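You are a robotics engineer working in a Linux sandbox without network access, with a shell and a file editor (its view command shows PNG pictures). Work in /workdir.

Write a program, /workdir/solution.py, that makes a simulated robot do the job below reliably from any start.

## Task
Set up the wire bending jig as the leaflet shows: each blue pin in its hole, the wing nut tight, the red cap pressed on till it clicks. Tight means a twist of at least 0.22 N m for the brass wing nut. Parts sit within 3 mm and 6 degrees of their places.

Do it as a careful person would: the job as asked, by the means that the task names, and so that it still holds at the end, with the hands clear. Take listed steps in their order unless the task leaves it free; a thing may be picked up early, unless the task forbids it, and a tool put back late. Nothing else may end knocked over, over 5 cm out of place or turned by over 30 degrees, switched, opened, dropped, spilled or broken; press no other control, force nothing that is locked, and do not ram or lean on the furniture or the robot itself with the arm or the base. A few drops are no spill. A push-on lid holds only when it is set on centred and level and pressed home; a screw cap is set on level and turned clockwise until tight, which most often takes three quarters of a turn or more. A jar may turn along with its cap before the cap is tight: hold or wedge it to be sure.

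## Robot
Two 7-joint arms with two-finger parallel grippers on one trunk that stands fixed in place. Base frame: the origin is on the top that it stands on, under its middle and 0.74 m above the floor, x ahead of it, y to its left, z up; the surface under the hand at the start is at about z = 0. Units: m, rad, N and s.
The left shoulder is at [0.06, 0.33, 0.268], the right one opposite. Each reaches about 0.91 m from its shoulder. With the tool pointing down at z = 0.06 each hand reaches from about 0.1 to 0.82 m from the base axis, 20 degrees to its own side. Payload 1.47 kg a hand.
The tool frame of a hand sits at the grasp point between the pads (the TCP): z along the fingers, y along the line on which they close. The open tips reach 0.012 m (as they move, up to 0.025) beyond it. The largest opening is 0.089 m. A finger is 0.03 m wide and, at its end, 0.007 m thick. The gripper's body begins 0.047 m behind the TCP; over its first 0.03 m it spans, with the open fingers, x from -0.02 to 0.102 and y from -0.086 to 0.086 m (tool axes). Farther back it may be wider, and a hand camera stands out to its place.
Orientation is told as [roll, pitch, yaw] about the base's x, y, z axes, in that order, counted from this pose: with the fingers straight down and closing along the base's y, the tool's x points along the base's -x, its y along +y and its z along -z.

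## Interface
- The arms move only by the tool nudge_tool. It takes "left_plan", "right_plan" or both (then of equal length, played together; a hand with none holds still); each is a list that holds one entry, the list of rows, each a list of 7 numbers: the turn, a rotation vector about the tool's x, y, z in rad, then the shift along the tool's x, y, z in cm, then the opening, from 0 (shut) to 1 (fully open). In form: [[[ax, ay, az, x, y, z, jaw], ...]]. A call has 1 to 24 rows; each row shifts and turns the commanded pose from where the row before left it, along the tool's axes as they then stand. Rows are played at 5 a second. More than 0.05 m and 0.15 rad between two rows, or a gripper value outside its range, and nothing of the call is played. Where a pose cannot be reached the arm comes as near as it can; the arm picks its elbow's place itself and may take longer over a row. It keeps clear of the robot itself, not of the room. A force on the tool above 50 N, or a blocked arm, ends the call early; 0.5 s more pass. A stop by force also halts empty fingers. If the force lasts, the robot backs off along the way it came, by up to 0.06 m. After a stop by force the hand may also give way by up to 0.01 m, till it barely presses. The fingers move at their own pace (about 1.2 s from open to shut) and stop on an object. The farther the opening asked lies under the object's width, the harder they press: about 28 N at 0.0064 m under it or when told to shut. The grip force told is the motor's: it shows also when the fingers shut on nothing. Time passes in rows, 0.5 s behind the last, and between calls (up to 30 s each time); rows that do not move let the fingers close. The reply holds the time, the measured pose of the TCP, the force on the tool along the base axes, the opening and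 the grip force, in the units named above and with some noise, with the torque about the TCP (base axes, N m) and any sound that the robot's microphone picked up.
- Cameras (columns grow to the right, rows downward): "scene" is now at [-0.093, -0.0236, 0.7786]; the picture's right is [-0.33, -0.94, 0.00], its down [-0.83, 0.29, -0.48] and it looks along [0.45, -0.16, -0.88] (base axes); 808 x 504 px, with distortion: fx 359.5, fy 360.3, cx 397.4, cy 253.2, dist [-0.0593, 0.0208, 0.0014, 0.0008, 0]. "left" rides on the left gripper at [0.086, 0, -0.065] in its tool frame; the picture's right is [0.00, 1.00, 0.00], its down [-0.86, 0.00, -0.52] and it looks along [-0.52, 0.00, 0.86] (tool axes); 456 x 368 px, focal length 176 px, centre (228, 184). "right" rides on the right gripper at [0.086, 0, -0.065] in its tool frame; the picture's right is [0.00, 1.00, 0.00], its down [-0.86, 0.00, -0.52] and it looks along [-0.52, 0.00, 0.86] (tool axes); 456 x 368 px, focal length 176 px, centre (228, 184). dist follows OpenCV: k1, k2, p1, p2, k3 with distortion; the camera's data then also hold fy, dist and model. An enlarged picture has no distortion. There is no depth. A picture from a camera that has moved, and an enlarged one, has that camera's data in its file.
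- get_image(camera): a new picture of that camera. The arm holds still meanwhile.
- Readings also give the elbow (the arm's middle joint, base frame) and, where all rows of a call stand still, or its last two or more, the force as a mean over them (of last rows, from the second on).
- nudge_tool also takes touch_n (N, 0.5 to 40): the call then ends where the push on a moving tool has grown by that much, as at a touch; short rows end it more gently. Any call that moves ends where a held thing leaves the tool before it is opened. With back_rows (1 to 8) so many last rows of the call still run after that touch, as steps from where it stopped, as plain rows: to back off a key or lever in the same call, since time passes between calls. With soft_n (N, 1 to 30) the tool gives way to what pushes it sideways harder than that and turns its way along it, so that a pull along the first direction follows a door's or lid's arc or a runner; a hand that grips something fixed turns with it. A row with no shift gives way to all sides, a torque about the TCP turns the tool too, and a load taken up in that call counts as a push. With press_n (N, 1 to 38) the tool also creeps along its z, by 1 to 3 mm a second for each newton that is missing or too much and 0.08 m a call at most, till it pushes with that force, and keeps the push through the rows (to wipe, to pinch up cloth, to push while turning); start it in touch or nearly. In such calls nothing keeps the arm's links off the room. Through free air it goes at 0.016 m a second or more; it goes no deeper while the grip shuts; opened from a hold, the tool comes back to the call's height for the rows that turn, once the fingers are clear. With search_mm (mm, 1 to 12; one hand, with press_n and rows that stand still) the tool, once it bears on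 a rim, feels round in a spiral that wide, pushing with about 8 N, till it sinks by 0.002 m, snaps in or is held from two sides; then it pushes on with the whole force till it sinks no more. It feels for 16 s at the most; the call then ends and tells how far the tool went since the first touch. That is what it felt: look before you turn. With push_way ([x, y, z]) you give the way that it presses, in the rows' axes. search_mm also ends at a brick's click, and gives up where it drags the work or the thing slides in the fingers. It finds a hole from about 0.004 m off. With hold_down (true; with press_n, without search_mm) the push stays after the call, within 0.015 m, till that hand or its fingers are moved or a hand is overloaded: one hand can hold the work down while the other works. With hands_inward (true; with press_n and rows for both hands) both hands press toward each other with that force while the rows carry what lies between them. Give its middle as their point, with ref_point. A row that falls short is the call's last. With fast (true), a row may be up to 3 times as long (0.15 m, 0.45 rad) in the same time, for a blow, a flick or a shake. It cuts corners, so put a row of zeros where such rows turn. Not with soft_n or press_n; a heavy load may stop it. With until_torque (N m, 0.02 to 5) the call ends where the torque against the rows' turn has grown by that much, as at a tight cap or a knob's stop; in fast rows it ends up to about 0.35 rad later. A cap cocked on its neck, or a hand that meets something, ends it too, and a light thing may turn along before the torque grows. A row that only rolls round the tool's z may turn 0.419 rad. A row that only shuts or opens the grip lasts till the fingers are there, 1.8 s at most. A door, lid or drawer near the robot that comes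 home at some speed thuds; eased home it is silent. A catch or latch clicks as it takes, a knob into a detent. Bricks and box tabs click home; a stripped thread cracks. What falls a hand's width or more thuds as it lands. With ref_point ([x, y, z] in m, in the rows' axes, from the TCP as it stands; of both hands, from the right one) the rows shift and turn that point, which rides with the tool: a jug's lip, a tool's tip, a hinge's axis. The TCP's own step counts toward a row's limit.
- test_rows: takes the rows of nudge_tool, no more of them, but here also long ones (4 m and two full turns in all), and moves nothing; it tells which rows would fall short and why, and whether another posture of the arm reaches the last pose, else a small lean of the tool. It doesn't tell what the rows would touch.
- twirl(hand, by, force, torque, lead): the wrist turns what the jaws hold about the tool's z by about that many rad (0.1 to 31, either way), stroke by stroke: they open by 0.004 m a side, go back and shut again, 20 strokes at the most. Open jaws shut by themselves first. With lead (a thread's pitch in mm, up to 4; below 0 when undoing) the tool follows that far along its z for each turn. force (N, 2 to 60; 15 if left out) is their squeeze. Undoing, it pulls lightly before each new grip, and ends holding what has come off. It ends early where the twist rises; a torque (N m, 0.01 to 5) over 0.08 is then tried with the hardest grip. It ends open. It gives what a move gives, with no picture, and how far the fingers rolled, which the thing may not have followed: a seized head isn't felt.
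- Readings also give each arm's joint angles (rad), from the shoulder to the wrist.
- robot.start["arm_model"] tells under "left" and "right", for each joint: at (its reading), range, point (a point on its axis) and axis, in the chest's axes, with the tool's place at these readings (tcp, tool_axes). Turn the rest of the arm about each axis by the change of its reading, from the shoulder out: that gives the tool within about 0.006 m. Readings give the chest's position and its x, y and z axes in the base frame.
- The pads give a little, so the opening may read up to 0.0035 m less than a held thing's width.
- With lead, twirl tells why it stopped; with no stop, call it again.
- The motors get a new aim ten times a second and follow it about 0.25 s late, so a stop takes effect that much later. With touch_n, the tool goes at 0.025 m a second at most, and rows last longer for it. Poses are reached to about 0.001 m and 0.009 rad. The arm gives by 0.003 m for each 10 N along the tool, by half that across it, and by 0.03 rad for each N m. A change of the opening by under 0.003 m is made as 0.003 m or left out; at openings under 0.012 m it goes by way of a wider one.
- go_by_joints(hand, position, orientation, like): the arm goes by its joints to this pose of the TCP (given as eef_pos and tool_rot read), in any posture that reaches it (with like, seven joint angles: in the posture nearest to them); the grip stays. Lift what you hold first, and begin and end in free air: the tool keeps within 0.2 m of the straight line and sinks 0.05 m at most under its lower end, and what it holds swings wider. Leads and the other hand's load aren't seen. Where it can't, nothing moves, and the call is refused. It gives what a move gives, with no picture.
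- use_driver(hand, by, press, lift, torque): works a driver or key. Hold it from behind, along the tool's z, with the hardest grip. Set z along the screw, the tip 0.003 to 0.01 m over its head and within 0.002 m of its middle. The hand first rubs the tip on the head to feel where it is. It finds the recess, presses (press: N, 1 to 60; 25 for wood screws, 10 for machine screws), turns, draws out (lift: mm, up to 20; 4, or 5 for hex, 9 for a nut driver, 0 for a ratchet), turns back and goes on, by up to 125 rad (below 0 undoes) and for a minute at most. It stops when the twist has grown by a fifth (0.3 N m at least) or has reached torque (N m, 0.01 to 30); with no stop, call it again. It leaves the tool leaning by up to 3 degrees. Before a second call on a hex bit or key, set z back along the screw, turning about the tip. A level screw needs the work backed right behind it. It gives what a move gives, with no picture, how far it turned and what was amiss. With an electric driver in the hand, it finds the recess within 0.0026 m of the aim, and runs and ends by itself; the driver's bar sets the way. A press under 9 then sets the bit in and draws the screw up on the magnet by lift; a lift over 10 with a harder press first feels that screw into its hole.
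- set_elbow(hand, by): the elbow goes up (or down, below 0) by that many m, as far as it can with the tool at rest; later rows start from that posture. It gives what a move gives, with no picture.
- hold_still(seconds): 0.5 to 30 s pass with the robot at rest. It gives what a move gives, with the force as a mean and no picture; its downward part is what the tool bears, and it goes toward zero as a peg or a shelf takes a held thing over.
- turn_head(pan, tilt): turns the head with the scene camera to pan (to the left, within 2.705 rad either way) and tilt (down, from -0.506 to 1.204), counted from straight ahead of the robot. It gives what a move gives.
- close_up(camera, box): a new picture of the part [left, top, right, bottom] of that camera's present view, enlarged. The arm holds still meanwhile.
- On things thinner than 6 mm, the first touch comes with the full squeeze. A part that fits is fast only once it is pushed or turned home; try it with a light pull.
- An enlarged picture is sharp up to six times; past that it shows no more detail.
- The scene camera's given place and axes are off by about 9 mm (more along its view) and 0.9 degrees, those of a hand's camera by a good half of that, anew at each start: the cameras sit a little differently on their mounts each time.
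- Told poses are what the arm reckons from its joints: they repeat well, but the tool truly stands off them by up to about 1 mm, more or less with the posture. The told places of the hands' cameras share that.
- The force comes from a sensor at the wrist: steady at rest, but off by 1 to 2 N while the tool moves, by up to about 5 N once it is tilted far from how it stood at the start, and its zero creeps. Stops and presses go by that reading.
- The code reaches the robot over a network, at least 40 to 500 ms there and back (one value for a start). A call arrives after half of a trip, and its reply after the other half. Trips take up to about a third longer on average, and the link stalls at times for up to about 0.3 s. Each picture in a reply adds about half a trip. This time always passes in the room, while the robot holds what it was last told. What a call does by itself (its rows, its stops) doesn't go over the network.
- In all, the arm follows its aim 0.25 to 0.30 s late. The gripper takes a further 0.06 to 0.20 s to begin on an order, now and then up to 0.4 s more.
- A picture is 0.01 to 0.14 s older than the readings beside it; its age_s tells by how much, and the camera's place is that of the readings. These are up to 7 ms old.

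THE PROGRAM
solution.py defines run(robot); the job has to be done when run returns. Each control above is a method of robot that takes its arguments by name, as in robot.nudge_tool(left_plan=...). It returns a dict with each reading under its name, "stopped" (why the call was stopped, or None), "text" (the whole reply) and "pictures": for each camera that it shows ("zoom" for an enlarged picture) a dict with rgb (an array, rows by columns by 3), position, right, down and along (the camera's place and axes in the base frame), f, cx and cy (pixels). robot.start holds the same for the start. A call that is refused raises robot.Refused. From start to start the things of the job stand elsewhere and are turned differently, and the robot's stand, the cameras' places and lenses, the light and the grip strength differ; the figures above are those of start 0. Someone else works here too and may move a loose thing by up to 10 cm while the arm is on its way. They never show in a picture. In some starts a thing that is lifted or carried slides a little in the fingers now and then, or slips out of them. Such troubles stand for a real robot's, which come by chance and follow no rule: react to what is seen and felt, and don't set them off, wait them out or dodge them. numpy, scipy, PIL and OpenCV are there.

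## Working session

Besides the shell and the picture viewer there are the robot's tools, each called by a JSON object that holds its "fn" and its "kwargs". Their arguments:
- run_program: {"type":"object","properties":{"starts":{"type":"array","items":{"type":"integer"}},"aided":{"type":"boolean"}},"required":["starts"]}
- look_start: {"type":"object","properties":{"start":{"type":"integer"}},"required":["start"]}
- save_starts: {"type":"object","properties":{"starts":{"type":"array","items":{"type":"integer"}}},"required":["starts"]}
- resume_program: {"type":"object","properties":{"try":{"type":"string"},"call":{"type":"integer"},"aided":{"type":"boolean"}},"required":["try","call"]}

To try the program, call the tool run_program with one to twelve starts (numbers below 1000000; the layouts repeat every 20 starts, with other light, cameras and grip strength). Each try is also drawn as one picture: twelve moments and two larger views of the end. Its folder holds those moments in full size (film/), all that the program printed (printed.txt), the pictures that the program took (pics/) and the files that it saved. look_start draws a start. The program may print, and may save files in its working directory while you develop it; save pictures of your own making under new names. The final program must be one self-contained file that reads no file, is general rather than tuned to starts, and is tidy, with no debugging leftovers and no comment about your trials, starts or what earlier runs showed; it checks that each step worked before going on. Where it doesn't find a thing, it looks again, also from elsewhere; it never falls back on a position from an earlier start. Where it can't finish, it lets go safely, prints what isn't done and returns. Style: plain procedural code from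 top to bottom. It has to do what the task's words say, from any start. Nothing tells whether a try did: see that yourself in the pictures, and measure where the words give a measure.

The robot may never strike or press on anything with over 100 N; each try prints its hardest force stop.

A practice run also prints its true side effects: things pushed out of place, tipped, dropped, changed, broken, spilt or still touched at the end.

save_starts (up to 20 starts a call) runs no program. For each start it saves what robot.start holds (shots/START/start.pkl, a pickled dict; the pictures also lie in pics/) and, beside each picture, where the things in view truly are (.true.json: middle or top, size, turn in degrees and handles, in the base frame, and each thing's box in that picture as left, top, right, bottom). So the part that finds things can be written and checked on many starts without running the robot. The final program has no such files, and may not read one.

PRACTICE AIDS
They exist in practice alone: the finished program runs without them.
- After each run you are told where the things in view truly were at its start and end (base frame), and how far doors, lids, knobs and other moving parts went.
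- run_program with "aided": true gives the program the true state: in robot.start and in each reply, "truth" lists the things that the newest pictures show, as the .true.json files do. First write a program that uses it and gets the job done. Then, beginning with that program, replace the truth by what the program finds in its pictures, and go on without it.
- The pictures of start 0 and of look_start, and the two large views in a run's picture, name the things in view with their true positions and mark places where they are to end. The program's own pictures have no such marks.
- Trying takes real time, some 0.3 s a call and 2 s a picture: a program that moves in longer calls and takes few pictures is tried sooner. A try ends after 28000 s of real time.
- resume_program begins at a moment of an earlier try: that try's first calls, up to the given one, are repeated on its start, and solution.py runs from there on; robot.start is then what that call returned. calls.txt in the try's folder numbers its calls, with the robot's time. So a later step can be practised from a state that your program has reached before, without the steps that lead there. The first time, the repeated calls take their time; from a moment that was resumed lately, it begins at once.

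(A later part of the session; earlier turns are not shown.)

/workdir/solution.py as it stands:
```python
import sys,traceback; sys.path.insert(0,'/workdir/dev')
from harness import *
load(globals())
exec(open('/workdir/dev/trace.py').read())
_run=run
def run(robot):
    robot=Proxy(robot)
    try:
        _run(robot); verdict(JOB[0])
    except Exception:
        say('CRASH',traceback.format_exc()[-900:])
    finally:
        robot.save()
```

```bash
cd /workdir && python dev/build.py && wc solution.py && python -c "import ast;ast.parse(open('solution.py').read())" && sed -n 1,420p solution.py
```

```text
unused top: []
lines 2206 longest 158
  2206  14827 115920 solution.py
"""Set up the wire bending jig as its leaflet shows, with either hand, one part at a time."""

from functools import lru_cache

import cv2
import numpy as np
from scipy.optimize import least_squares
from scipy.spatial import ConvexHull, cKDTree
from scipy.spatial.transform import Rotation

MM = 0.001
UP = np.array([0.0, 0.0, 1.0])
HANDS = ("left", "right")


# ---------------------------------------------------------------- poses (4 x 4, singly or in stacks)

def turn(vector):
    return Rotation.from_rotvec(vector).as_matrix()


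def turn_of(matrix):
    return Rotation.from_matrix(matrix).as_rotvec()


def about(axis, angle):
    return turn(np.multiply.outer(angle, np.eye(3)["xyz".index(axis)]))


def pose(place=(0, 0, 0), axes=np.eye(3)):
    frame = np.zeros(np.broadcast_shapes(np.shape(place)[:-1], np.shape(axes)[:-2]) + (4, 4))
    frame[..., :3, :3], frame[..., :3, 3], frame[..., 3, 3] = axes, place, 1
    return frame


def inverse(frame):
    return pose(-frame[:3, :3].T @ frame[:3, 3], frame[:3, :3].T)


def apply(frame, points):
    turned = np.asarray(points) @ np.swapaxes(frame[..., :3, :3], -1, -2)
    return turned + (frame[:3, 3] if frame.ndim == 2 else frame[:, None, :3, 3])


def shifted(frame, by):
    return pose(frame[..., :3, 3] + by, frame[..., :3, :3])


def length(vector):
    return np.linalg.norm(vector, axis=-1)


def unit(vector):
    return vector / np.maximum(length(vector), 1e-12)[..., None]


def apart(a, b):
    return length(a[..., :3, 3] - b[..., :3, 3])


def angle_between(a, b):
    return np.arccos(np.clip((unit(a) * unit(b)).sum(-1), -1, 1))


def ramp(values, low, high):
    return np.clip((values - low) / (high - low), 0, 1)


def grid(*ticks):
    return np.stack(np.meshgrid(*ticks, indexing="ij"), -1).reshape(-1, len(ticks)).astype(float)


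def sphere_points(count):
    index = np.arange(count) + 0.5
    z, around = 1 - 2 * index / count, np.pi * (1 + 5 ** 0.5) * index
    return np.c_[np.sqrt(1 - z * z) * np.cos(around), np.sqrt(1 - z * z) * np.sin(around), z]


# ---------------------------------------------------------------- convex solids (sizes given in mm)

def box(xs, ys, zs, bevel=0.0):
    corners = [grid(*[(a, b) if i == full else (a + bevel, b - bevel) for i, (a, b) in enumerate((xs, ys, zs))])
               for full in range(3)]
    return np.unique(np.vstack(corners), axis=0) * MM


def circle(radius, z, x=0.0, y=0.0, count=32):
    around = np.arange(count) * 2 * np.pi / count
    return np.c_[x + radius * np.cos(around), y + radius * np.sin(around), np.full(count, z)] * MM


def rod(radius, low, high, bevel=0.0, x=0.0, y=0.0):
    levels = [(radius - bevel, low), (radius, low + bevel), (radius, high - bevel), (radius - bevel, high)]
    return np.vstack([circle(r, z, x, y) for r, z in levels])


def faces(corners):
    return np.unique(ConvexHull(corners).equations.round(7), axis=0)


def skin(corners, spacing):
    """Points over the edges and face diagonals of a solid, about spacing (m) apart."""
    ends = np.unique(np.sort(ConvexHull(corners).simplices[:, [0, 1, 1, 2, 2, 0]].reshape(-1, 2)), axis=0)
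    points = np.vstack([corners] + [np.linspace(a, b, int(length(b - a) / spacing) + 2) for a, b in corners[ends]])
    return points[np.unique(np.round(points * 2 / spacing), axis=0, return_index=True)[1]]


def ray_spans(planes, points, directions):
    """Where each ray enters and leaves a solid, shrunk a trifle."""
    depth = points @ planes[:, :3].T + planes[:, 3] + 0.05 * MM
    rate = directions @ planes[:, :3].T
    reach = -depth / np.where(np.abs(rate) < 1e-9, 1e-9, rate)
    return np.where(rate <= -1e-9, reach, -9).max(1), np.where(rate > -1e-9, reach, 9).min(1)


def shape(solids, bores=(), plain=(), spacing=1.5):
    """Edge samples of a union of solids. A bore's rim is (radius, z, x, y, facing, solid);
    the solids listed in plain lack the part's paint."""
    rows = []
    for number, corners in enumerate(solids):
        hull = ConvexHull(corners)
        for face, others in enumerate(hull.neighbors):
            for opposite, other in enumerate(others):
                n1, n2 = hull.equations[face, :3], hull.equations[other, :3]
                if other < face or n1 @ n2 > 0.9999:
                    continue
                a, b = corners[np.delete(hull.simplices[face], opposite)]
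                count = max(1, round(length(b - a) / (spacing * MM)))
                rows += [[*(a + (b - a) * (k + 0.5) / count), *unit(b - a), *n1, *n2,
                          n1 @ n2 < 0.8, number, length(b - a) / count] for k in range(count)]
    for radius, z, x, y, facing, number in bores:
        for point in circle(radius, z, x, y, 20):
            along = unit(np.cross(UP, point - np.array([x, y, z]) * MM))
            rows.append([*point, *along, *(UP * facing), *(UP * facing), True, number, radius * MM * np.pi / 10])
    rows = np.array(rows, float)
    owner = rows[:, 13].astype(int)
    return dict(solids=solids, planes=[faces(corners) for corners in solids], plain=plain,
                at=rows[:, 0:3], along=rows[:, 3:6], n1=rows[:, 6:9], n2=rows[:, 9:12], sharp=rows[:, 12] > 0,
                owner=owner, length=rows[:, 14], painted=~np.isin(owner, plain),
                skin=np.vstack([skin(corners, 6 * MM) for corners in solids]), corners=np.vstack(solids),
                radius=length(np.vstack(solids)).max())


def visible_edges(model, eye):
    """The edge samples seen from eye, and which of them border on the background."""
    toward = unit(eye - model["at"])
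    front1, front2 = (model["n1"] * toward).sum(1) > 0, (model["n2"] * toward).sum(1) > 0
    index = np.flatnonzero((front1 != front2) | (front1 & model["sharp"]))
    seen, outline = np.ones(len(index), bool), (front1 != front2)[index]
    for number, planes in enumerate(model["planes"] if len(model["planes"]) > 1 else []):
        enter, leave = ray_spans(planes, model["at"][index], toward[index])
        hit = (enter < leave) & (model["owner"][index] != number)
        seen &= ~(hit & (leave > 0))
        outline &= ~hit
    return index[seen], outline[seen]


# ---------------------------------------------------------------- the jig, from the middle of the plate's top

def hole(row, column):
    """A place of the plate's grid as the leaflet shows it from above: rows from the back, columns from the left."""
    return np.array([60 - 30 * row, 90 - 30 * column, 0]) * MM


HOLE_RADIUS = 6.35 * MM
HOLES = np.array([hole(row, column) for row in range(5) for column in range(5) if (row, column) != (4, 1)])
BLANKS = np.array([hole(row + 0.5, column + 0.5) for row in range(4) for column in range(4)]
                  + [hole(row, 5) for row in range(5)])
STUD = hole(4, 1)
POST = np.array([50, -80, 0]) * MM
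PLATE_TOP, BOARD_TOP = 36 * MM, 14 * MM
CRADLE = [box((-67, -53), (-92, -68), (0, 10)), box((-67, -53), (-92, -87), (0, 17)), box((-67, -53), (-73, -68), (0, 17))]
FIXTURES = [
    box((-80, 80), (-110, 110), (-22, 0)),                      # plate
    box((-170, 130), (-430, 430), (-36, -22)),                  # board
    rod(6, 0, 31, 1.2, 50, -80), rod(4, 0, 21, 0.5, -60, 60),   # post and stud
    *CRADLE,
    box((-96, -80), (-50, 50), (-22, -14)), box((80, 96), (-50, 50), (-22, -14)),
    box((-50, 50), (-122, 122), (-22, -14)),                    # cleats
    box((48, 82), (168, 402), (-22, -8)), box((-132, -98), (238, 302), (-22, -8)),
    box((-132, -98), (-247, -183), (-22, -8)),                  # racks
    box((40, 90), (-231, -221), (-22, -14)), box((40, 90), (-320, -310), (-22, -14)),   # rests of the lever
    box((360, 560), (-1100, 1100), (-36, 1500)),                # wall behind the bench
]
SHADED = CRADLE + [box((-81, -80), (-110, 110), (-22, 0))] + [box((-80, 80), (y, y + 1), (-22, 0)) for y in (-111, 110)]
LABEL = box((-167, -147), (-51, 51), (-23, -22))
LEAFLET = shape([box((0, 4), (-210, 210), (0, 302))], spacing=5)


# ---------------------------------------------------------------- the parts

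def ring(radius, height):
    rims = [(r, side * z, 0, 0, side, 0) for side in (1, -1) for r, z in ((7.2, height / 2), (6.35, height / 2 - 0.85))]
    return shape([rod(radius, -height / 2, height / 2, 0.5)], rims)


def wing(side):
    outline = [(5.3, -5.1), (17.2, 0), (20.1, 5.4), (20, 11.8), (16.2, 14.9), (12, 14), (9.9, 10), (6.3, 3.5)]
    return np.array([(side * x, y, z) for x, z in outline for y in (-1.8, 1.8)]) * MM


def grip(axis, width, patch, spare=10, cost=0.0, whole=False):
    """A way to hold a part: the line the pads close on, its width there, the points that they can bear on (or must,
    if whole) and how much wider they open beforehand (mm)."""
    return dict(axis=unit(np.array(axis, float)), width=width * MM, opening=(width + spare) * MM,
                openings=(width * MM, (width + spare) * MM), patch=patch * MM, cost=cost, whole=whole)


def ticks(half, middle=0.0):
    return middle + np.linspace(-half, half, int(half) + 1)


def across(radius, half, middle=0.0):
    return grip((0, 1, 0), 2 * radius, grid([0], [0], ticks(half, middle)))


def by_faces(radius, height):
    return grip((0, 0, 1), height, circle(radius, 0, count=24) / MM, cost=1.0)


UPRIGHT, ON_SIDE, ON_FLANK = np.eye(3), about("y", np.pi / 2), about("x", np.pi / 2)
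# On a flat top the nut rolls onto a wing; with its hub in the lever's cradle it stays level.
CRADLED = pose(np.array([-56.5, -80, 19.7]) * MM, about("z", -np.pi / 2) @ ON_FLANK)
# Each part's attitudes for resting are listed best first; its twins are the turns that leave its outline much the same.
PARTS = {
    "block": dict(shape([box((-8.9, 8.9), (-23.8, 23.8), (-8.9, 8.9))] + [rod(6, -21, -8.9, 1.2, 0, y) for y in (-15, 15)],
                        plain=(1, 2)),
                  paint="yellow", symmetry="half", rests=(UPRIGHT, ON_SIDE), twins=pose(axes=about("y", np.pi / 2 * np.arange(1, 4))),
                  grips=[grip((1, 0, 0), 18, grid([0], ticks(12), ticks(8)), spare=12),
                         grip((0, 1, 0), 48, grid(ticks(8), [0], ticks(8)), spare=14, cost=0.5)]),
    "lever": dict(shape([rod(14, -6, 6, 0.5, 143.5), box((18.5, 131.5), (-6, 6), (-5, 5.5)),
                         box((-21.5, 21.5), (-8.75, 8.75), (-6, 6), 2)],
                        [(7.2, 6 * side, 143.5, 0, side, 0) for side in (1, -1)], plain=(0, 1), spacing=2.5),
                  paint="red", symmetry="flat", rests=(UPRIGHT,),
                  grips=[grip((0, 1, 0), 12, grid(ticks(12, 85), [0], ticks(5)), spare=14)]),
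    "pin": dict(shape([rod(6, -20, 20, 1.5)]), paint="blue", symmetry="ends", rests=(UPRIGHT, ON_SIDE), grips=[across(6, 18.5)]),
    "black former": dict(ring(15, 16), paint="black", symmetry="ends", rests=(UPRIGHT, ON_SIDE), grips=[across(15, 7.5), by_faces(11, 16)]),
    "brass former": dict(ring(11, 16), paint="yellow", symmetry="ends", rests=(UPRIGHT, ON_SIDE), grips=[across(11, 7.5), by_faces(9, 16)]),
    "collar": dict(ring(13, 10), paint="white", symmetry="ends", rests=(UPRIGHT, ON_SIDE), grips=[across(13, 4.5), by_faces(10, 10)]),
    "cap": dict(shape([np.vstack([circle(10.6, -8), circle(11, -7.6), circle(11, 4.8), circle(8.1, 6.8), circle(4.5, 8)])],
                      [(6.9, -8, 0, 0, -1, 0), (6.1, -7.2, 0, 0, -1, 0)]),
                paint="red", symmetry="round", rests=(UPRIGHT, ON_SIDE), twins=pose(-2 * MM * UP, about("x", [np.pi])),
                grips=[across(11, 6, -1.5), by_faces(3, 16)]),
    "bar": dict(shape([box((-25.9, 25.9), (-9.9, 9.9), (-6.4, 6.4)), rod(6, -16.4, -6.4, 1.2, 16, 0)],
                      [(4.5, side * 6.4, -14, 0, side, 0) for side in (1, -1)], plain=(1,)),
                paint="green", symmetry="none", rests=(about("y", -0.26), ON_FLANK), twins=pose(axes=turn(np.pi * np.eye(3))),
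                grips=[grip((0, 1, 0), 20, grid(ticks(12), [0], ticks(6)), spare=12),
                       grip((1, 0, 0), 52, grid([0], ticks(9), ticks(6)), spare=14, cost=0.5)]),
    "nut": dict(shape([rod(8.4, -6, 6, 0.5), wing(1), wing(-1)], [(5, side * 6, 0, 0, side, 0) for side in (1, -1)]),
                paint="yellow", symmetry="half", rests=(UPRIGHT, CRADLED),
                grips=[grip((0, 1, 0), 17, grid([0], [0], ticks(5.5))),
                       grip((1, 0, 0), 40, grid([0], [-1.5, 1.5], ticks(3, 8.6)), spare=16),
                       grip((0, 0, 1), 21, grid(ticks(13), [0], [4.4]), spare=12, whole=True)]),
}

# The leaflet's steps in their order: a name, the kind of part and its pose on the plate.
PIN_HOLES = [(0, 2), (1, 1), (1, 3), (2, 4), (3, 3)]
STEPS = [("yellow stop block", "block", pose(hole(1.5, 0) + 9 * MM * UP, about("z", np.pi / 2))),
         ("green clamp bar", "bar", pose(STUD + np.array([0, -14, 6.4]) * MM, about("z", -np.pi / 2))),
         ("wing nut", "nut", pose(STUD + 18.8 * MM * UP)),
         *[(f"pin in row {row + 1}, column {column + 1}", "pin", pose(hole(row, column) + 4 * MM * UP)) for row, column in PIN_HOLES],
         ("far black former", "black former", pose(hole(1, 3) + 8 * MM * UP)),
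         ("brass former", "brass former", pose(hole(2, 4) + 8 * MM * UP)),
         ("near black former", "black former", pose(hole(3, 3) + 8 * MM * UP)),
         ("white collar", "collar", pose(POST + 5 * MM * UP)),
         ("lever", "lever", pose(POST + np.array([-143.5, 0, 16]) * MM)),
         ("red cap", "cap", pose(POST + 30 * MM * UP))]


# ---------------------------------------------------------------- the gripper, in the tool's frame

WIDEST = 89 * MM
LENS = pose(np.array([86, 0, -64.5]) * MM, about("y", -0.5445) @ about("z", np.pi / 2))
BODY = [np.vstack([box((-20, 20), (-53, 53), (-100, -47)), box((-38, 38), (-38, 38), (-150, -110))]),
        box((-57, -20), (-30, 30), (-138, -95)), box((66, 102), (-16, 16), (-85, -47)),
        np.vstack([box((66, 90), (-14, 14), (-85, -75)), box((30, 45), (-14, 14), (-150, -125))]),
        circle(46, -150, count=10).tolist() + circle(46, -200, count=10).tolist()]


def fingertip(opening):
    """How far the tips reach beyond the TCP."""
    return np.sqrt((55 * MM) ** 2 - (opening / 2 - 9 * MM) ** 2) - 30 * MM


def finger_solids(opening):
    """The two pads, then the links behind them."""
    inner, tip = opening / MM / 2, fingertip(opening) / MM
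    bone = [(inner, tip - 46), (inner, tip - 12), (inner + 7, tip - 6), (inner + 16, tip - 16), (inner + 18, tip - 38), (inner + 33, tip - 58)]
    knuckle = [(inner + 5, tip - 46), (inner + 33, tip - 58), (51 + 0.8 * inner, -50 - 0.56 * inner), (35, -95), (10, -75)]
    solids = [box((-15, 15), (inner, inner + 7), (tip - 40, tip))]
    solids += [np.array([(x, y, z) for y, z in outline for x in (-half, half)]) * MM for outline, half in ((bone, 9), (knuckle, 14))]
    return [solid * [1, side, 1] for solid in solids for side in (1, -1)]


@lru_cache(None)
def gripper_points(*openings):
    """Points over the gripper at these openings, and the room (m) that each needs under it."""
    pads, links = [], [skin(np.array(solid), 14 * MM) for solid in BODY]
    for opening in openings:
        solids = finger_solids(opening)
        pads += [skin(solid, 7 * MM) for solid in solids[:2]]
        links += [skin(solid, 12 * MM) for solid in solids[2:]]
    pads, links = np.vstack(pads), np.vstack(links)
    return np.vstack([pads, links]), np.r_[np.full(len(pads), 1.3 * MM), np.full(len(links), 3 * MM)]


# ---------------------------------------------------------------- pictures

def make_view(picture, camera, told):
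    """A picture with its camera's pose as told and as corrected; tones are log brightness and two log colour ratios."""
    colours = cv2.GaussianBlur(picture["rgb"].astype(np.float32), (0, 0), 0.8) + 10
    logs = np.log(colours)
    tones = np.dstack([logs.mean(2), logs[..., [0, 2]] - logs[..., 1:2] - camera["balance"]])
    return dict(told=told, camera=told @ camera["mount"], f=picture["f"], centre=np.array([picture["cx"], picture["cy"]]) - 0.5,
                tones=tones.astype(np.float32), colours=colours, blockers=[], heights=None)


def project(view, points):
    local = apply(inverse(view["camera"]), points)
    return view["centre"] + view["f"] * local[..., :2] / np.maximum(local[..., 2:], 1e-3)


def sample(image, pixels):
    pixels = pixels.astype(np.float32)
    return cv2.remap(image, pixels[..., 0], pixels[..., 1], cv2.INTER_LINEAR, borderMode=cv2.BORDER_REPLICATE)


def in_frame(view, pixels, margin=2):
    rows, columns = view["tones"].shape[:2]
    return ((pixels > margin) & (pixels < np.array([columns, rows]) - 1 - margin)).all(-1)


def unblocked(view, points):
    """Which points neither the fingers nor anything on the map hides in this view."""
    free, toward = np.ones(len(points), bool), view["camera"][:3, 3] - points
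    for planes in view["blockers"]:
        enter, leave = ray_spans(planes, points, toward)
        free &= ~((enter < leave) & (leave > 0) & (enter < 1))
    if view["heights"] is not None:
        sights = points[:, None] + unit(toward)[:, None] * np.geomspace(3 * MM, 0.08, 20)[:, None]
        free &= (sights[..., 2] > height_at(view["heights"], sights) - MM).all(1)
    return free


def paint_map(view, paint):
    """How much each pixel looks like that paint, from 0 to 1."""
    if paint not in view:
        view[paint] = paint_of(view["tones"], paint).astype(np.float32)
    return view[paint]


def paint_of(tones, paint):
    light, red, blue = cv2.split(cv2.GaussianBlur(tones, (0, 0), 0.7))
    if paint == "blue":
        return ramp(blue - red, 0.4, 0.7) * ramp(blue, 0.1, 0.25)
    if paint == "green":
        return ramp(-red, 0.2, 0.4) * ramp(-blue, -0.05, 0.05)
    if paint == "red":
        return ramp(red + 0.8 * blue, 0.25, 0.5) * ramp(red, 0.3, 0.5)
    if paint == "orange":
        return ramp(red, 0.4, 0.55)
    if paint == "yellow":
        return ramp(-blue - 1.3 * red, 0.12, 0.3) * ramp(red, -0.1, 0.0)
    around = np.median(light)
    neutral = ramp(np.hypot(red, blue), 0.3, 0.15)
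    return neutral * (ramp(light - around, 0.05, 0.4) if paint == "white" else ramp(around - light, 0.0, 0.6))


# ---------------------------------------------------------------- fitting a shape to pictures

def edge_matches(model, frame, view, reach):
    """For each visible edge sample the best picture edge within reach (m) along its normal."""
    eye = view["camera"][:3, 3]
    index, outline = visible_edges(model, apply(inverse(frame), eye))
    points = apply(frame, model["at"][index])
    pixels = project(view, points)
    tangent = project(view, points + MM * model["along"][index] @ frame[:3, :3].T) - pixels
    scale = view["f"] / max(apply(inverse(view["camera"]), frame[:3, 3])[2], 0.05)
    size = length(tangent) / (scale * MM) * model["length"][index] / MM
    tangent = unit(tangent)
    normal = tangent[:, ::-1] * [1, -1]
    outward = project(view, points + MM * (model["n1"][index] + model["n2"][index]) @ frame[:3, :3].T) - pixels
    normal *= np.where((normal * outward).sum(1) < 0, -1, 1)[:, None]
    keep = in_frame(view, pixels) & unblocked(view, points)
    if keep.sum() < 4:
        return None
    index, outline, points, pixels, tangent, normal, size = (a[keep] for a in (index, outline, points, pixels, tangent, normal, size))
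    step = max(0.5, reach * scale / 10)
    gap = int(np.ceil(1.2 / step))
    count = int(np.ceil(reach * scale / step)) + 1
    offsets = np.arange(-count - gap, count + gap + 1) * step
    line = pixels[:, None] + offsets[None, :, None] * normal[:, None]
    spread = [tangent[:, None] * k * min(2.0, 0.4 * MM * scale) for k in (-1, 0, 1)]
    profile = sum(sample(view["colours"], line + s) for s in spread) @ np.array([[0.33, 1.3, 0], [0.33, -1.3, -1.3], [0.33, 0, 1.3]])
    change = length(profile[:, 2 * gap:] - profile[:, :-2 * gap])
    strength = change / profile[:, gap:-gap, 0]
    if "paint" in model:
        painted = sum(sample(paint_map(view, model["paint"]), line + s) for s in spread) / 3
        within, beyond = painted[:, :-2 * gap], painted[:, 2 * gap:]
        favour = (1 + np.clip(2 * (within - beyond), -0.7, 1.0)) * (1 - 0.5 * np.minimum(within, beyond))
        strength *= np.where((outline & model["painted"][index])[:, None], favour, 1)
    offsets = offsets[gap:-gap]
    peak = (change[:, 1:-1] >= change[:, :-2]) & (change[:, 1:-1] > change[:, 2:])
    merit = np.where(peak, np.sqrt(strength[:, 1:-1]), 0) * np.exp(-(offsets[1:-1] / (reach * scale)) ** 2)
    rows, best = np.arange(len(merit)), merit.argmax(1) + 1
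    before, top, after = change[rows, best - 1], change[rows, best], change[rows, best + 1]
    offset = offsets[best] + step * np.clip(0.5 * (before - after) / np.minimum(before - 2 * top + after, -1e-9), -1, 1)
    clarity = np.where(merit.max(1) > 0, ramp(strength[rows, best], 0.02, 0.12), 0)
    return dict(points=points, normal=normal, pixels=pixels, offset=offset, clarity=clarity, scale=scale,
                outline=outline, bare=~model["painted"][index], weight=size * np.where(outline, 1.0, 0.7))


def refine(model, frame, views, reaches=(3, 2, 1.4, 1, 0.7, 0.5, 0.5), hold=None):
    """Pull a pose onto the picture edges. hold is (pose, tolerances of turn and shift along the base axes)."""
    for reach in reaches:
        slopes, misses, weights = [], [], []
        for view in views:
            match = edge_matches(model, frame, view, reach * MM)
            if match is None:
                continue
```

```bash
cd /workdir && cp solution.py data/solution_037.py && rm -rf data/src_037 && cp -r src data/src_037 && sed -n 420,900p solution.py
```

```text
                continue
            local = apply(inverse(view["camera"]), match["points"])
            push = np.c_[match["normal"], -(match["normal"] * local[:, :2]).sum(1) / local[:, 2]] * view["f"] / local[:, 2:]
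            push = push @ view["camera"][:3, :3].T / match["scale"]
            slopes.append(np.c_[np.cross(match["points"] - frame[:3, 3], push), push])
            misses.append(match["offset"] / match["scale"])
            weights.append(match["weight"] * match["clarity"])
        if not slopes:
            return frame
        slopes, misses, weights = np.vstack(slopes), np.concatenate(misses), np.concatenate(weights)
        noise = 0.35 * reach * MM
        stiffness, pull = np.diag(1 / np.array([0.3] * 3 + [0.01] * 3) ** 2), np.zeros(6)
        if hold is not None:
            firm = np.diag(1 / np.asarray(hold[1]) ** 2)
            stiffness = stiffness + firm
            pull = firm @ np.r_[turn_of(hold[0][:3, :3] @ frame[:3, :3].T), hold[0][:3, 3] - frame[:3, 3]]
        move = np.zeros(6)
        for _ in range(4):
            trust = 0.2 * weights / (1 + ((misses - slopes @ move) / noise) ** 2) / noise ** 2
            move = np.linalg.solve(slopes.T @ (slopes * trust[:, None]) + stiffness, slopes.T @ (trust * misses) + pull)
        frame = pose(frame[:3, 3] + move[3:], turn(move[:3]) @ frame[:3, :3])
    return frame


def silhouette(view, solids):
    mask = np.zeros(view["tones"].shape[:2], np.uint8)
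    for corners in solids:
        cv2.fillConvexPoly(mask, cv2.convexHull(project(view, corners).clip(-9000, 9000).round().astype(np.int32)), 1)
    return mask


def borne_out(model, frame, views):
    """Each view's edge matches, with how well (0 to 1) each bears out the pose and how sharp (m) the view is there."""
    for view in views:
        blur = max(0.35 * MM, 1.3 * length(frame[:3, 3] - view["camera"][:3, 3]) / view["f"])
        match = edge_matches(model, frame, view, 1.5 * blur)
        if match is not None and match["outline"].any():
            yield match, match["clarity"] * np.exp(-(match["offset"] / match["scale"] / blur) ** 2), blur


def agreement(model, frame, views):
    """The lengths (mm) of a shape's edges that the pictures do and don't bear out; inner edges may well be too faint."""
    lengths = np.zeros(2)
    for match, near, blur in borne_out(model, frame, views):
        outline = match["outline"]
        inner = cKDTree(match["pixels"][outline]).query(match["pixels"])[0] / match["scale"] > MM + blur
        lengths += np.array([near * (outline | inner), (1 - near) * (outline + 0.3 * inner)]) @ match["weight"]
    return lengths


def settle(model, frame, views, tolerances):
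    """The best of several fits that start at or near frame and keep to it within tolerances, and the share of its edges borne out."""
    nudges = np.vstack([np.eye(6), -np.eye(6)]) * np.minimum(tolerances, [0.1] * 3 + [1.5 * MM] * 3)
    starts = [frame] + [pose(frame[:3, 3] + nudge[3:], turn(nudge[:3]) @ frame[:3, :3]) for nudge in nudges]
    fits = [refine(model, start, views, (1.4, 1, 0.7, 0.5), (frame, tolerances)) for start in starts]
    fits.append(refine(model, frame, views, hold=(frame, tolerances)))
    lengths = np.array([agreement(model, fit, views) for fit in fits])
    best = (lengths @ [1, -1]).argmax()
    return fits[best], lengths[best, 0] / max(lengths[best].sum(), 30.0)


def top_view(view, image, centre, half):
    """A map of the view spread on the level of centre, 2 mm to the cell (rows run along x), and the cells' places."""
    xs, ys = (centre[i] + np.arange(-half[i], half[i], 2 * MM) for i in (0, 1))
    points = np.dstack([*np.meshgrid(xs, ys, indexing="ij"), np.full((len(xs), len(ys)), centre[2])])
    pixels = project(view, points)
    return sample(image, pixels) * in_frame(view, pixels), points


def spot_plate(view, centre, half, yaws):
    """The plate's pose where its pattern of dark holes fits best, and how well."""
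    light, points = top_view(view, view["tones"][..., 0], centre, half)
    light = cv2.GaussianBlur(light, (0, 0), 1.0)
    around = np.min([np.roll(light, cells, axis) for cells in (-6, 6) for axis in (0, 1)], axis=0)
    dark = cv2.GaussianBlur(ramp(around - light, 0, 0.2), (0, 0), 1.0)
    best = (-1, None)
    for yaw in yaws:
        kernel = np.zeros((141, 141), np.float32)
        cells = np.round(HOLES @ about("z", yaw).T / (2 * MM)).astype(int) + 70
        kernel[cells[:, 0], cells[:, 1]] = 1 / len(HOLES)
        score = cv2.filter2D(dark, -1, kernel, borderType=cv2.BORDER_CONSTANT)
        if score.max() > best[0]:
            best = (score.max(), pose(points[np.unravel_index(score.argmax(), score.shape)], about("z", yaw)))
    return best


def find_holes(view, plate, holes, reach):
    """The numbers of the holes whose rims show within reach (m) of their expected places, and their pixels."""
    step, count = 0.25 * MM, int((HOLE_RADIUS + 2 * MM + reach) / (0.25 * MM))
    patch = (grid(*[np.arange(-count, count + 1)] * 2, [0]) * step).reshape(2 * count + 1, -1, 3)
    rim = length(patch)
    band = np.exp(-((rim - HOLE_RADIUS) / step) ** 2)
    kernels = [(band * patch[..., i] / np.maximum(rim, step) / band.sum()).astype(np.float32) for i in (0, 1)]
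    numbers, pixels = [], []
    for number, place in enumerate(holes):
        border = apply(plate, place + circle(HOLE_RADIUS / MM + 1, 0, count=8))
        if not (in_frame(view, project(view, border)).all() and unblocked(view, border).all()):
            continue
        light = cv2.GaussianBlur(sample(view["tones"][..., 0], project(view, apply(plate, place + patch))), (0, 0), 1.0)
        slopes = np.gradient(light)
        soften = np.hypot(*slopes) + 0.03
        score = sum(cv2.filter2D(s / soften, -1, k) for s, k in zip(slopes, kernels)) * (rim < reach)
        i, j = np.unravel_index(score.argmax(), score.shape)
        if score[i, j] > 0.3 and rim[i, j] < reach - 2 * step:
            top = np.maximum(score[i - 2:i + 3, j - 2:j + 3] - 0.8 * score[i, j], 0)
            middle = (patch[i - 2:i + 3, j - 2:j + 3] * top[..., None]).sum((0, 1)) / top.sum()
            numbers.append(number)
            pixels.append(project(view, apply(plate, place + middle)))
    return numbers, np.array(pixels).reshape(-1, 2)


def fit_holes(view, plate, holes, pixels):
    def misses(x):
        return (project(view, apply(plate @ pose(x[3:], turn(x[:3])), holes)) - pixels).ravel()
    x = least_squares(misses, np.zeros(6), loss="soft_l1", f_scale=0.3).x
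    return plate @ pose(x[3:], turn(x[:3]))


def trial_turns(symmetry):
    """Orientations that cover all the ways in which a part can lie."""
    if symmetry == "flat":
        return np.concatenate([about("z", np.radians(np.arange(0, 360, 2))) @ about("y", pitch) for pitch in (0, -0.1, 0.1)])
    axes = sphere_points(300 if symmetry in ("round", "ends") else 110)
    axes = np.vstack([UP, axes])
    axes = axes[axes[:, 2] > -0.05] if symmetry == "ends" else axes
    spins = {"half": np.arange(0, np.pi, np.pi / 10), "none": np.arange(0, 2 * np.pi, np.pi / 10)}.get(symmetry, [0.0])
    tilts = turn(unit(np.cross(UP, axes)) * np.arccos(axes[:, 2:]))
    return np.concatenate([tilts @ about("z", spin) for spin in spins])


def templates(model):
    """For many lines of sight: edge samples, points inside the painted outline and points just outside it."""
    if "templates" not in model:
        sights, rows = sphere_points(260), []
        for sight in sights:
            index, outline = visible_edges(model, sight)
            size = model["length"][index] * np.linalg.norm(np.cross(model["along"][index], sight), axis=1) * np.where(outline, 1.0, 0.6)
            edge = index[np.searchsorted(np.cumsum(size), (np.arange(40) + 0.5) / 40 * size.sum())]
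            border = np.cumsum(size * (outline & model["painted"][index]) + 1e-9)
            rim = index[np.searchsorted(border, (np.arange(14) + 0.5) / 14 * border[-1])]
            out = unit(np.cross(model["along"][rim], sight))
            out *= np.sign((out * (model["n1"][rim] + model["n2"][rim])).sum(1))[:, None]
            rows.append((model["at"][edge], model["along"][edge], model["at"][rim] - 2.2 * MM * out, model["at"][rim] + 2.2 * MM * out))
        model["templates"] = (cKDTree(sights), *(np.array(column) for column in zip(*rows)))
    return model["templates"]


def evidence(view, paint, centre, count):
    """The view re-aimed at centre, a mm to the pixel: eight maps of edges by direction, then paint and its lack."""
    eye = view["camera"][:3, 3]
    sight = unit(centre - eye)
    right = unit(np.cross(view["camera"][:3, 1], sight))
    axes = np.array([right, np.cross(sight, right), sight])
    steps = (np.arange(-2 * count, 2 * count + 2) - 0.5) * 0.5 * MM
    pixels = project(view, centre + steps[None, :, None] * axes[0] + steps[:, None, None] * axes[1])
    inside = in_frame(view, pixels).astype(np.float32)
    tones = cv2.GaussianBlur(sample(view["tones"], pixels), (0, 0), 0.8)
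    down, across = np.gradient(tones, axis=(0, 1))
    xx, xy, yy = (across * across).sum(2), (across * down).sum(2), (down * down).sum(2)
    heading, strength = 0.5 * np.arctan2(2 * xy, xx - yy), np.sqrt(xx + yy)
    strength = ramp(strength - 0.8 * cv2.GaussianBlur(strength, (0, 0), 3), 0.0, 0.03) * inside
    size, spread = (2 * count + 1,) * 2, cv2.getStructuringElement(cv2.MORPH_ELLIPSE, (5, 5))
    maps = [cv2.GaussianBlur(cv2.dilate((strength * np.cos(heading - k * np.pi / 8) ** 8).astype(np.float32), spread), (0, 0), 1.5) for k in range(8)]
    painted = sample(paint_map(view, paint), pixels) * inside
    maps += [painted, 1 - painted]
    return np.array([cv2.resize(m, size, interpolation=cv2.INTER_AREA) for m in maps]), axes, np.linalg.norm(centre - eye)


def search(model, views, centre, spread, count=10):
    """The few most promising poses of a part within spread (m) of centre."""
    turns = trial_turns(model["symmetry"])
    tree, edges, tangents, inner, outer = templates(model)
    reach = int(spread / (2 * MM))
    half = int(model["radius"] / MM * 1.3) + 4 * reach + 6
    places = grid(*[np.arange(-reach, reach + 1)] * 3) * 2 * MM
    places = places[length(places) <= spread]
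    total = np.zeros((len(turns), len(places)), np.float32)
    for view in views:
        maps, axes, distance = evidence(view, model["paint"], centre, half)
        nearest = tree.query(-axes[2] @ turns)[1]
        local = np.concatenate([edges[nearest], inner[nearest], outer[nearest]], 1) @ (axes @ turns).transpose(0, 2, 1)
        cells = np.round(local[..., :2] * distance / (distance + local[..., 2:]) / MM).astype(int).clip(2 * reach - half, half - 2 * reach) + half - 2 * reach
        flat = tangents[nearest] @ (axes @ turns).transpose(0, 2, 1)
        layer = np.c_[np.round(np.arctan2(flat[..., 0], -flat[..., 1]) * 8 / np.pi).astype(int) % 8,
                      np.full(inner[nearest].shape[:2], 8), np.full(outer[nearest].shape[:2], 9)]
        windows = np.lib.stride_tricks.sliding_window_view(maps, (4 * reach + 1,) * 2, axis=(1, 2))
        response = np.zeros((len(turns), 4 * reach + 1, 4 * reach + 1), np.float32)
        for k in range(layer.shape[1]):
            response += windows[layer[:, k], cells[:, k, 1], cells[:, k, 0]]
        shifts = np.round(places @ axes[:2].T / MM).astype(int).clip(-2 * reach, 2 * reach) + 2 * reach
        total += response[:, shifts[:, 1], shifts[:, 0]]
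    chosen = []
    for number in np.argsort(-total.max(1))[:300]:
        frame = pose(centre + places[total[number].argmax()], turns[number])
        if all(turn_apart(model, frame, other) > 0.45 for other in chosen):
            chosen.append(frame)
            if len(chosen) == count:
                break
    return chosen


def turn_apart(model, a, b):
    """The angle between two poses of a part, its symmetry aside."""
    if model["symmetry"] in ("round", "ends"):
        angle = angle_between(a[:3, 2], b[:3, 2])
        return min(angle, np.pi - angle) if model["symmetry"] == "ends" else angle
    spins = (0, np.pi) if model["symmetry"] == "half" else (0,)
    return min(np.linalg.norm(turn_of(a[:3, :3].T @ b[:3, :3] @ about("z", spin))) for spin in spins)


def likeness(model, frame, views, by_paint):
    """From 0 to 1: how well the pictures bear out a part's edges and, for that share, its paint ending at its outline."""
    tree, _, _, inner, outer = templates(model)
    contrasts = []
    for view in views:
        nearest = tree.query(unit(apply(inverse(frame), view["camera"][:3, 3])))[1]
        inside, outside = apply(frame, inner[nearest]), apply(frame, outer[nearest])
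        seen = in_frame(view, project(view, inside)) & unblocked(view, (inside + outside) / 2)
        painted = sample(paint_map(view, model["paint"]), project(view, np.array([inside, outside])))
        contrasts += list((painted[0] - painted[1])[seen])
    found, missed = agreement(model, frame, views)
    return found / max(found + missed, 45.0) * (1 - by_paint * ramp(np.sum(contrasts) / max(len(contrasts), 6), 0.5, 0.0))


def cap_ends(frame, views):
    """Above 0 if the views show a cap's dark bore at its lower end or none at its upper end, below 0 if the other way round."""
    total = 0.0
    for view in views:
        facing_up = unit(view["camera"][:3, 3] - frame[:3, 3]) @ frame[:3, 2]
        rings = apply(frame, np.array([circle(radius, 7 if facing_up > 0 else -8) for radius in (3, 9)]))
        middle, rim = np.median(sample(view["tones"][..., 0], project(view, rings)), axis=1)
        total -= facing_up * np.clip(rim - middle - 0.15, -0.15, 0.15) / 0.15
    return total


def way_round(model, frame, views):
    """What tells a part's pose from its twins, weighed like lengths of edges: a cap's bore, or steel pegs, which show only faintly."""
    if model is PARTS["cap"]:
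        return 50 * cap_ends(frame, views)
    return sum((1.5 * near - 0.5) * match["bare"] @ match["weight"] for match, near, _ in borne_out(model, frame, views)) if "twins" in model else 0


def landings(model, frame, view, floor):
    """The poses along the line of sight at which a part comes to lie on the floor map."""
    frames = shifted(frame, np.arange(-80, 60)[:, None] * MM * unit(frame[:3, 3] - view["camera"][:3, 3]))
    clear = headroom(floor, frames, model["corners"]) > -0.5 * MM
    return list(frames[:-1][clear[:-1] & ~clear[1:]]) or [frame]


def locate(model, views, centre, spread, floor):
    """The pose of a part near centre that fits the views best, and its likeness. With one view, it is taken to lie on the floor map."""
    def polish(frame, reaches):
        if not alone:
            return refine(model, frame, views, reaches)
        for reach in reaches:
            frame = min(landings(model, frame, views[0], floor), key=lambda other: apart(other, frame))
            frame = refine(model, frame, views, [reach], hold=(frame, [9, 9, 9, 9, 9, MM]))
        return frame

    def merit(frame):
        found, missed = agreement(model, frame, views)
        if alone:
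            return found * (1.08 if abs(frame[2, 2]) > 0.995 else 1) - missed
        return found - missed + way_round(model, frame, views) - 100 * ramp(-headroom(solid, frame, model["corners"]), 3 * MM, 12 * MM)

    alone, solid, freely = len(views) == 1, np.minimum(floor, BOARD_TOP), [1.0] * 3 + [0.02] * 3
    frames = search(model, views, centre, spread)
    if alone:
        frames = [landing for frame in frames for landing in landings(model, frame, views[0], floor)]
    frames = sorted((polish(frame, (4, 3, 2, 1.4, 1)) for frame in frames), key=merit)
    best = max((polish(frame, (2, 1.4, 1, 0.7, 0.5)) for frame in frames[-3:]), key=merit)
    if not alone:
        best = settle(model, best, views, freely)[0]
        for _ in range(2):
            best = max([best] + [settle(model, best @ twin, views, freely)[0] for twin in model.get("twins", ())], key=merit)
    surface = apply(best, model["skin"])
    buried = np.mean(surface[:, 2] < height_at(solid, surface) - 2 * MM)
    return best, likeness(model, best, views, 0.6 if alone else 0.35) * ramp(buried, 0.5, 0.3)


# ---------------------------------------------------------------- the room as a map of heights, a mm to the cell

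MAP_CORNER = np.array([-0.2, -0.95])
MAP_CELLS = (1050, 1900)
SIDE_ROOMS = (2, 5, 10)
UNSEEN = [box((680, 860), (-950, 950), (0, 1500)), box((150, 680), (-800, 800), (0, 140))]


def stamp(heights, corners):
    """Raise the map to the top of a solid."""
    low = np.clip(((corners.min(0)[:2] - MAP_CORNER) / MM).astype(int), 0, MAP_CELLS)
    high = np.clip(((corners.max(0)[:2] - MAP_CORNER) / MM).astype(int) + 2, 0, MAP_CELLS)
    cells = grid(np.arange(low[0], high[0]), np.arange(low[1], high[1]), [0]) * MM + np.r_[MAP_CORNER, 0]
    enter, leave = ray_spans(faces(corners), cells, UP[None])
    patch = heights[low[0]:high[0], low[1]:high[1]]
    np.maximum(patch, np.where(enter < leave, leave, 0).reshape(patch.shape), out=patch)


def height_at(heights, points):
    cells = ((points[..., :2] - MAP_CORNER) / MM + 0.5).astype(int)
    return heights[cells[..., 0].clip(0, MAP_CELLS[0] - 1), cells[..., 1].clip(0, MAP_CELLS[1] - 1)]


def disc(radius):
    return cv2.getStructuringElement(cv2.MORPH_ELLIPSE, (2 * radius + 1,) * 2)


def solids_of(job, without=None):
    """The solids of every known part but one."""
    return [apply(part["frame"], corners) for part in job["parts"] if part is not without and part["frame"] is not None
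            for corners in PARTS[part["kind"]]["solids"]]


def heights_of(job, without=None):
    heights = job["ground"].copy()
    for corners in solids_of(job, without):
        stamp(heights, corners)
    return heights


def room_of(job, without=None):
    """The map as it is, widened by each of SIDE_ROOMS, and widened by the radius of an arm."""
    heights = heights_of(job, without)
    near = np.dstack([cv2.dilate(heights, disc(side)) for side in SIDE_ROOMS])
    wide = cv2.resize(cv2.dilate(near[::10, ::10, -1], disc(5)), MAP_CELLS[::-1], interpolation=cv2.INTER_NEAREST)
    return dict(bare=heights, near=near, wide=wide)


def headroom(heights, frames, points, needs=0.0):
    """For each frame, the least height of its points over the map."""
    placed = apply(frames, points)
    return (placed[..., 2] - height_at(heights, placed) - needs).min(-1)


# ---------------------------------------------------------------- the arms

DOWNWARD = np.diag([-1.0, 1.0, -1.0])
MAST = (np.array([[0.0, 0.0, 0.0]]), np.array([[-0.06, 0.0, 0.8]]), np.array([0.06]))
LINK_RADII = np.array([0.06, 0.06, 0.06, 0.055, 0.06, 0.055, 0.055, 0.05, 0.045])
# The robot keeps these balls (x, y, z, radius) of a finger, from its tip, and of half a hand 7 mm off two drums
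# (x, radius, bottom, top) round an arm's foot. What it stands on is on the map.
FINGER_BALLS = np.vstack([grid([-15, 15], [0, 7], [0, -8, -17], [0]), [(0, 1, -15, 15.5), (-1, 48, -69, 7)]]) * MM
HAND_BALLS = np.array([(3, 32, -45, 23), (98, 10, -74, 6), (-35, 11, -97, 23), (4, 24, -141, 31), (0, 0, -197, 45)]) * MM
FOOT_DRUMS = np.array([(16.6, 60.7, 34, 89.5), (9, 56.5, 89.5, 330)]) * MM
FOOT = [rod(65, 0, 12), rod(52, 0, 40)]
ANY_OPENING = (0.02, WIDEST)
PARKING = np.array([1.1, -0.25, -2.8, 1.75, 0.0, 1.2, 0.0])


def facing(yaw, pitch=0.0):
    """The tool's axes with its camera on the side that yaw points away from, raised by pitch."""
    return about("z", yaw) @ about("y", pitch) @ DOWNWARD


def arm_of(start, hand):
    model, chest = start["arm_model"][hand], pose(start["chest position"], np.array(start["chest axes"]).T)
    axes = unit(np.array(model["axis"]) @ chest[:3, :3].T)
    return dict(hand=hand, at=np.array(model["at"]), limits=np.array(model["range"]), points=apply(chest, model["point"]),
                axes=axes, crosses=np.cross(np.eye(3), axes[:, None]),
                tool=chest @ pose(model["tcp"], np.array(model["tool_axes"]).T))


def chain(arm, angles):
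    """For rows of joint angles: the tool's poses, and a point on each joint's axis with its direction."""
    change = (angles - arm["at"])[..., None, None]
    turns = np.eye(3) + np.sin(change) * arm["crosses"] + (1 - np.cos(change)) * (arm["crosses"] @ arm["crosses"])
    turned, offset, points, axes = np.tile(np.eye(3), (len(angles), 1, 1)), 0, [], []
    for joint in range(7):
        points.append(turned @ arm["points"][joint] + offset)
        axes.append(turned @ arm["axes"][joint])
        turned = turned @ turns[:, joint]
        offset = points[-1] - turned @ arm["points"][joint]
    return pose(offset, turned) @ arm["tool"], np.stack(points, 1), np.stack(axes, 1)


def plain_posture(arm, tools):
    """A first guess of the joint angles: the elbow up, the arm turned toward the wrist."""
    wrists = tools[:, :3, 3] - 0.25 * tools[:, :3, 2] - arm["points"][0]
    angles = np.tile([0.0, -0.2, 0.0, 2.1, 0.0, 1.1, 0.0], (len(tools), 1))
    angles[:, 0] = np.arctan2(wrists[:, 1], wrists[:, 0]) * arm["axes"][0, 2]
    reached, _, axes = chain(arm, angles)
    angles[:, 6] = np.arctan2((np.cross(reached[:, :3, 1], tools[:, :3, 1]) * axes[:, 6]).sum(1),
                              (reached[:, :3, 1] * tools[:, :3, 1]).sum(1))
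    return angles


def converge(arm, tools, angles, sloth):
    """Move rows of joint angles, each joint the less the greater its sloth, to their tool poses; also tells which get there."""
    for _ in range(16):
        reached, points, axes = chain(arm, angles)
        miss = np.c_[tools[:, :3, 3] - reached[:, :3, 3], 0.3 * turn_of(tools[:, :3, :3] @ np.swapaxes(reached[:, :3, :3], 1, 2))]
        slopes = np.concatenate([np.cross(axes, reached[:, None, :3, 3] - points), 0.3 * axes], 2)
        step = np.linalg.solve(slopes @ np.swapaxes(slopes, 1, 2) + 2e-4 * np.diag(sloth), slopes @ miss[..., None])[..., 0]
        angles = angles + step / np.maximum(np.abs(step).max(1, keepdims=True) / 0.4, 1)
    return angles, length(miss) < MM


def solve(arm, tools, near=None, spare=0.08):
    """Joint angles for a stack of tool poses, and which of them reach their pose with that much of the joints' ranges to spare.
    Where the wrist's roll would run out, the elbow swings aside to make up for it."""
    start = plain_posture(arm, tools) if near is None else np.tile(near, (len(tools), 1))
    angles, reached = converge(arm, tools, start, [1, 1, 4, 1, 2, 1, 1])
    if near is None:
        angles[:, 6] = (angles[:, 6] + np.pi) % (2 * np.pi) - np.pi
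    end = arm["limits"][6, 1] - 1.5 * spare
    over = reached & (np.abs(angles[:, 6]) > end) & (np.abs(angles[:, 6]) < end + 0.3)
    if over.any():
        angles[over, 6] = angles[over, 6].clip(-end, end)
        angles[over], reached[over] = converge(arm, tools[over], angles[over], [1, 1, 1, 1, 1, 1, 1e9])
    slack = np.minimum(angles - arm["limits"][:, 0], arm["limits"][:, 1] - angles).min(1)
    return angles, reached & (slack > spare)


def skeleton(arm, angles):
    """The tool's poses and the ends of the arm's links, from its foot to its flange."""
    tools, points, axes = chain(arm, angles)
    bend = points[:, 4] + axes[:, 4] * ((points[:, 3] - points[:, 4]) * axes[:, 4]).sum(1, keepdims=True)
    upward, aside = points[:, 2] - points[:, 0], points[:, 0] + 0.075 * axes[:, 1] * arm["axes"][0, 2]
    ends = [points[:, 0] * [1, 1, 0], points[:, 0], aside, aside + 0.4 * upward, points[:, 0] + 0.7 * upward, points[:, 3], bend, points[:, 4],
            tools[:, :3, 3] - 0.27 * tools[:, :3, 2], tools[:, :3, 3] - 0.17 * tools[:, :3, 2]]
    return tools, np.stack(ends, 1)


def gaps(points, starts, ends, radii):
    """Distances from points (..., n, 3) to the nearest of some capsules (..., m, 3)."""
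    spans, offsets = (ends - starts)[..., None, :, :], points[..., None, :] - starts[..., None, :, :]
    share = np.clip((offsets * spans).sum(-1) / (spans * spans).sum(-1), 0, 1)
    return (length(offsets - share[..., None] * spans) - radii).min(-1)


def foot_room(job, tools, openings):
    """How far each tool pose keeps off the arms' feet, as the robot reckons it, with the fingers at any of these openings."""
    balls = np.vstack([FINGER_BALLS + [0, opening / 2, fingertip(opening), 0] for opening in openings] + [HAND_BALLS])
    balls = np.vstack([balls, balls * [1, -1, 1, 1]])
    places = from_foot(job, tools[:, :3, 3]) + tools[:, 2, 3:] * UP
    x, y, z = np.moveaxis(apply(pose(places, tools[:, :3, :3]), balls[:, :3]), -1, 0)
    rooms = []
    for middle, radius, bottom, top in FOOT_DRUMS:
        beside, beyond = np.hypot(x - middle, y) - radius, np.maximum(bottom - z, z - top)
        rooms.append(np.hypot(beside.clip(0), beyond.clip(0)) + np.maximum(beside, beyond).clip(max=0) - balls[:, 3])
    return np.min(rooms, axis=(0, 2)) - MM


def from_foot(job, places):
    """The level way to each place from the nearer of the arms' feet."""
    left, right = ((places - job[hand]["points"][0]) * [1, 1, 0] for hand in HANDS)
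    return np.where((length(left) < length(right))[..., None], left, right)


def ways_up(job, tools, openings):
    """The way to come to each tool pose and leave it by: straight up, or slanting outward where an arm's foot bulges over it.
    Also tells how far the tool keeps off the foot along it."""
    outward, rooms = unit(from_foot(job, tools[:, :3, 3])), foot_room(job, tools, openings)
    ways, cramped = np.tile(UP, (len(tools), 1)), np.flatnonzero(rooms < 0.04)
    wanted = np.minimum(rooms, 0.012) - 0.3 * MM
    for slant in (0.0, 0.2, 0.45, 0.8):
        ways[cramped] = UP + slant * outward[cramped]
        rooms[cramped] = np.min([foot_room(job, shifted(tools[cramped], lift * ways[cramped]), openings)
                                 for lift in (0.0, 0.006, 0.013, 0.025, 0.05)], axis=0)
        cramped = cramped[rooms[cramped] < wanted[cramped]]
    return ways, rooms


def arm_room(job, hand, angles, room, openings):
    """For rows of joint angles, how far the arm keeps off the room, itself and the parked other arm."""
    other = job[other_hand(hand)]
    tools, ends = skeleton(job[hand], angles)
    parked = skeleton(other, PARKING[None])[1][0]
    starts, stops, radii = np.vstack([parked[:-1], MAST[0]]), np.vstack([parked[1:], MAST[1]]), np.r_[LINK_RADII, MAST[2]]
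    links = np.concatenate([ends[:, 5:], (ends[:, 4:-1] + ends[:, 5:]) / 2], 1)
    girths = np.tile(LINK_RADII[4:], 2)
    gripper = apply(tools, gripper_points(*openings)[0][::16])
    own = ends[:, :5], ends[:, 1:6], LINK_RADII[:5]
    return np.min([(links[..., 2] - height_at(room["wide"], links) - girths).min(1),
                   (gaps(links, starts, stops, radii) - girths).min(1), gaps(gripper, starts, stops, radii).min(1),
                   gaps(gripper, *own).min(1), (gaps(ends[:, 7:], *own) - LINK_RADII[6:]).min(1),
                   foot_room(job, tools, openings)], axis=0)


def other_hand(hand):
    return HANDS[1 - HANDS.index(hand)]
```

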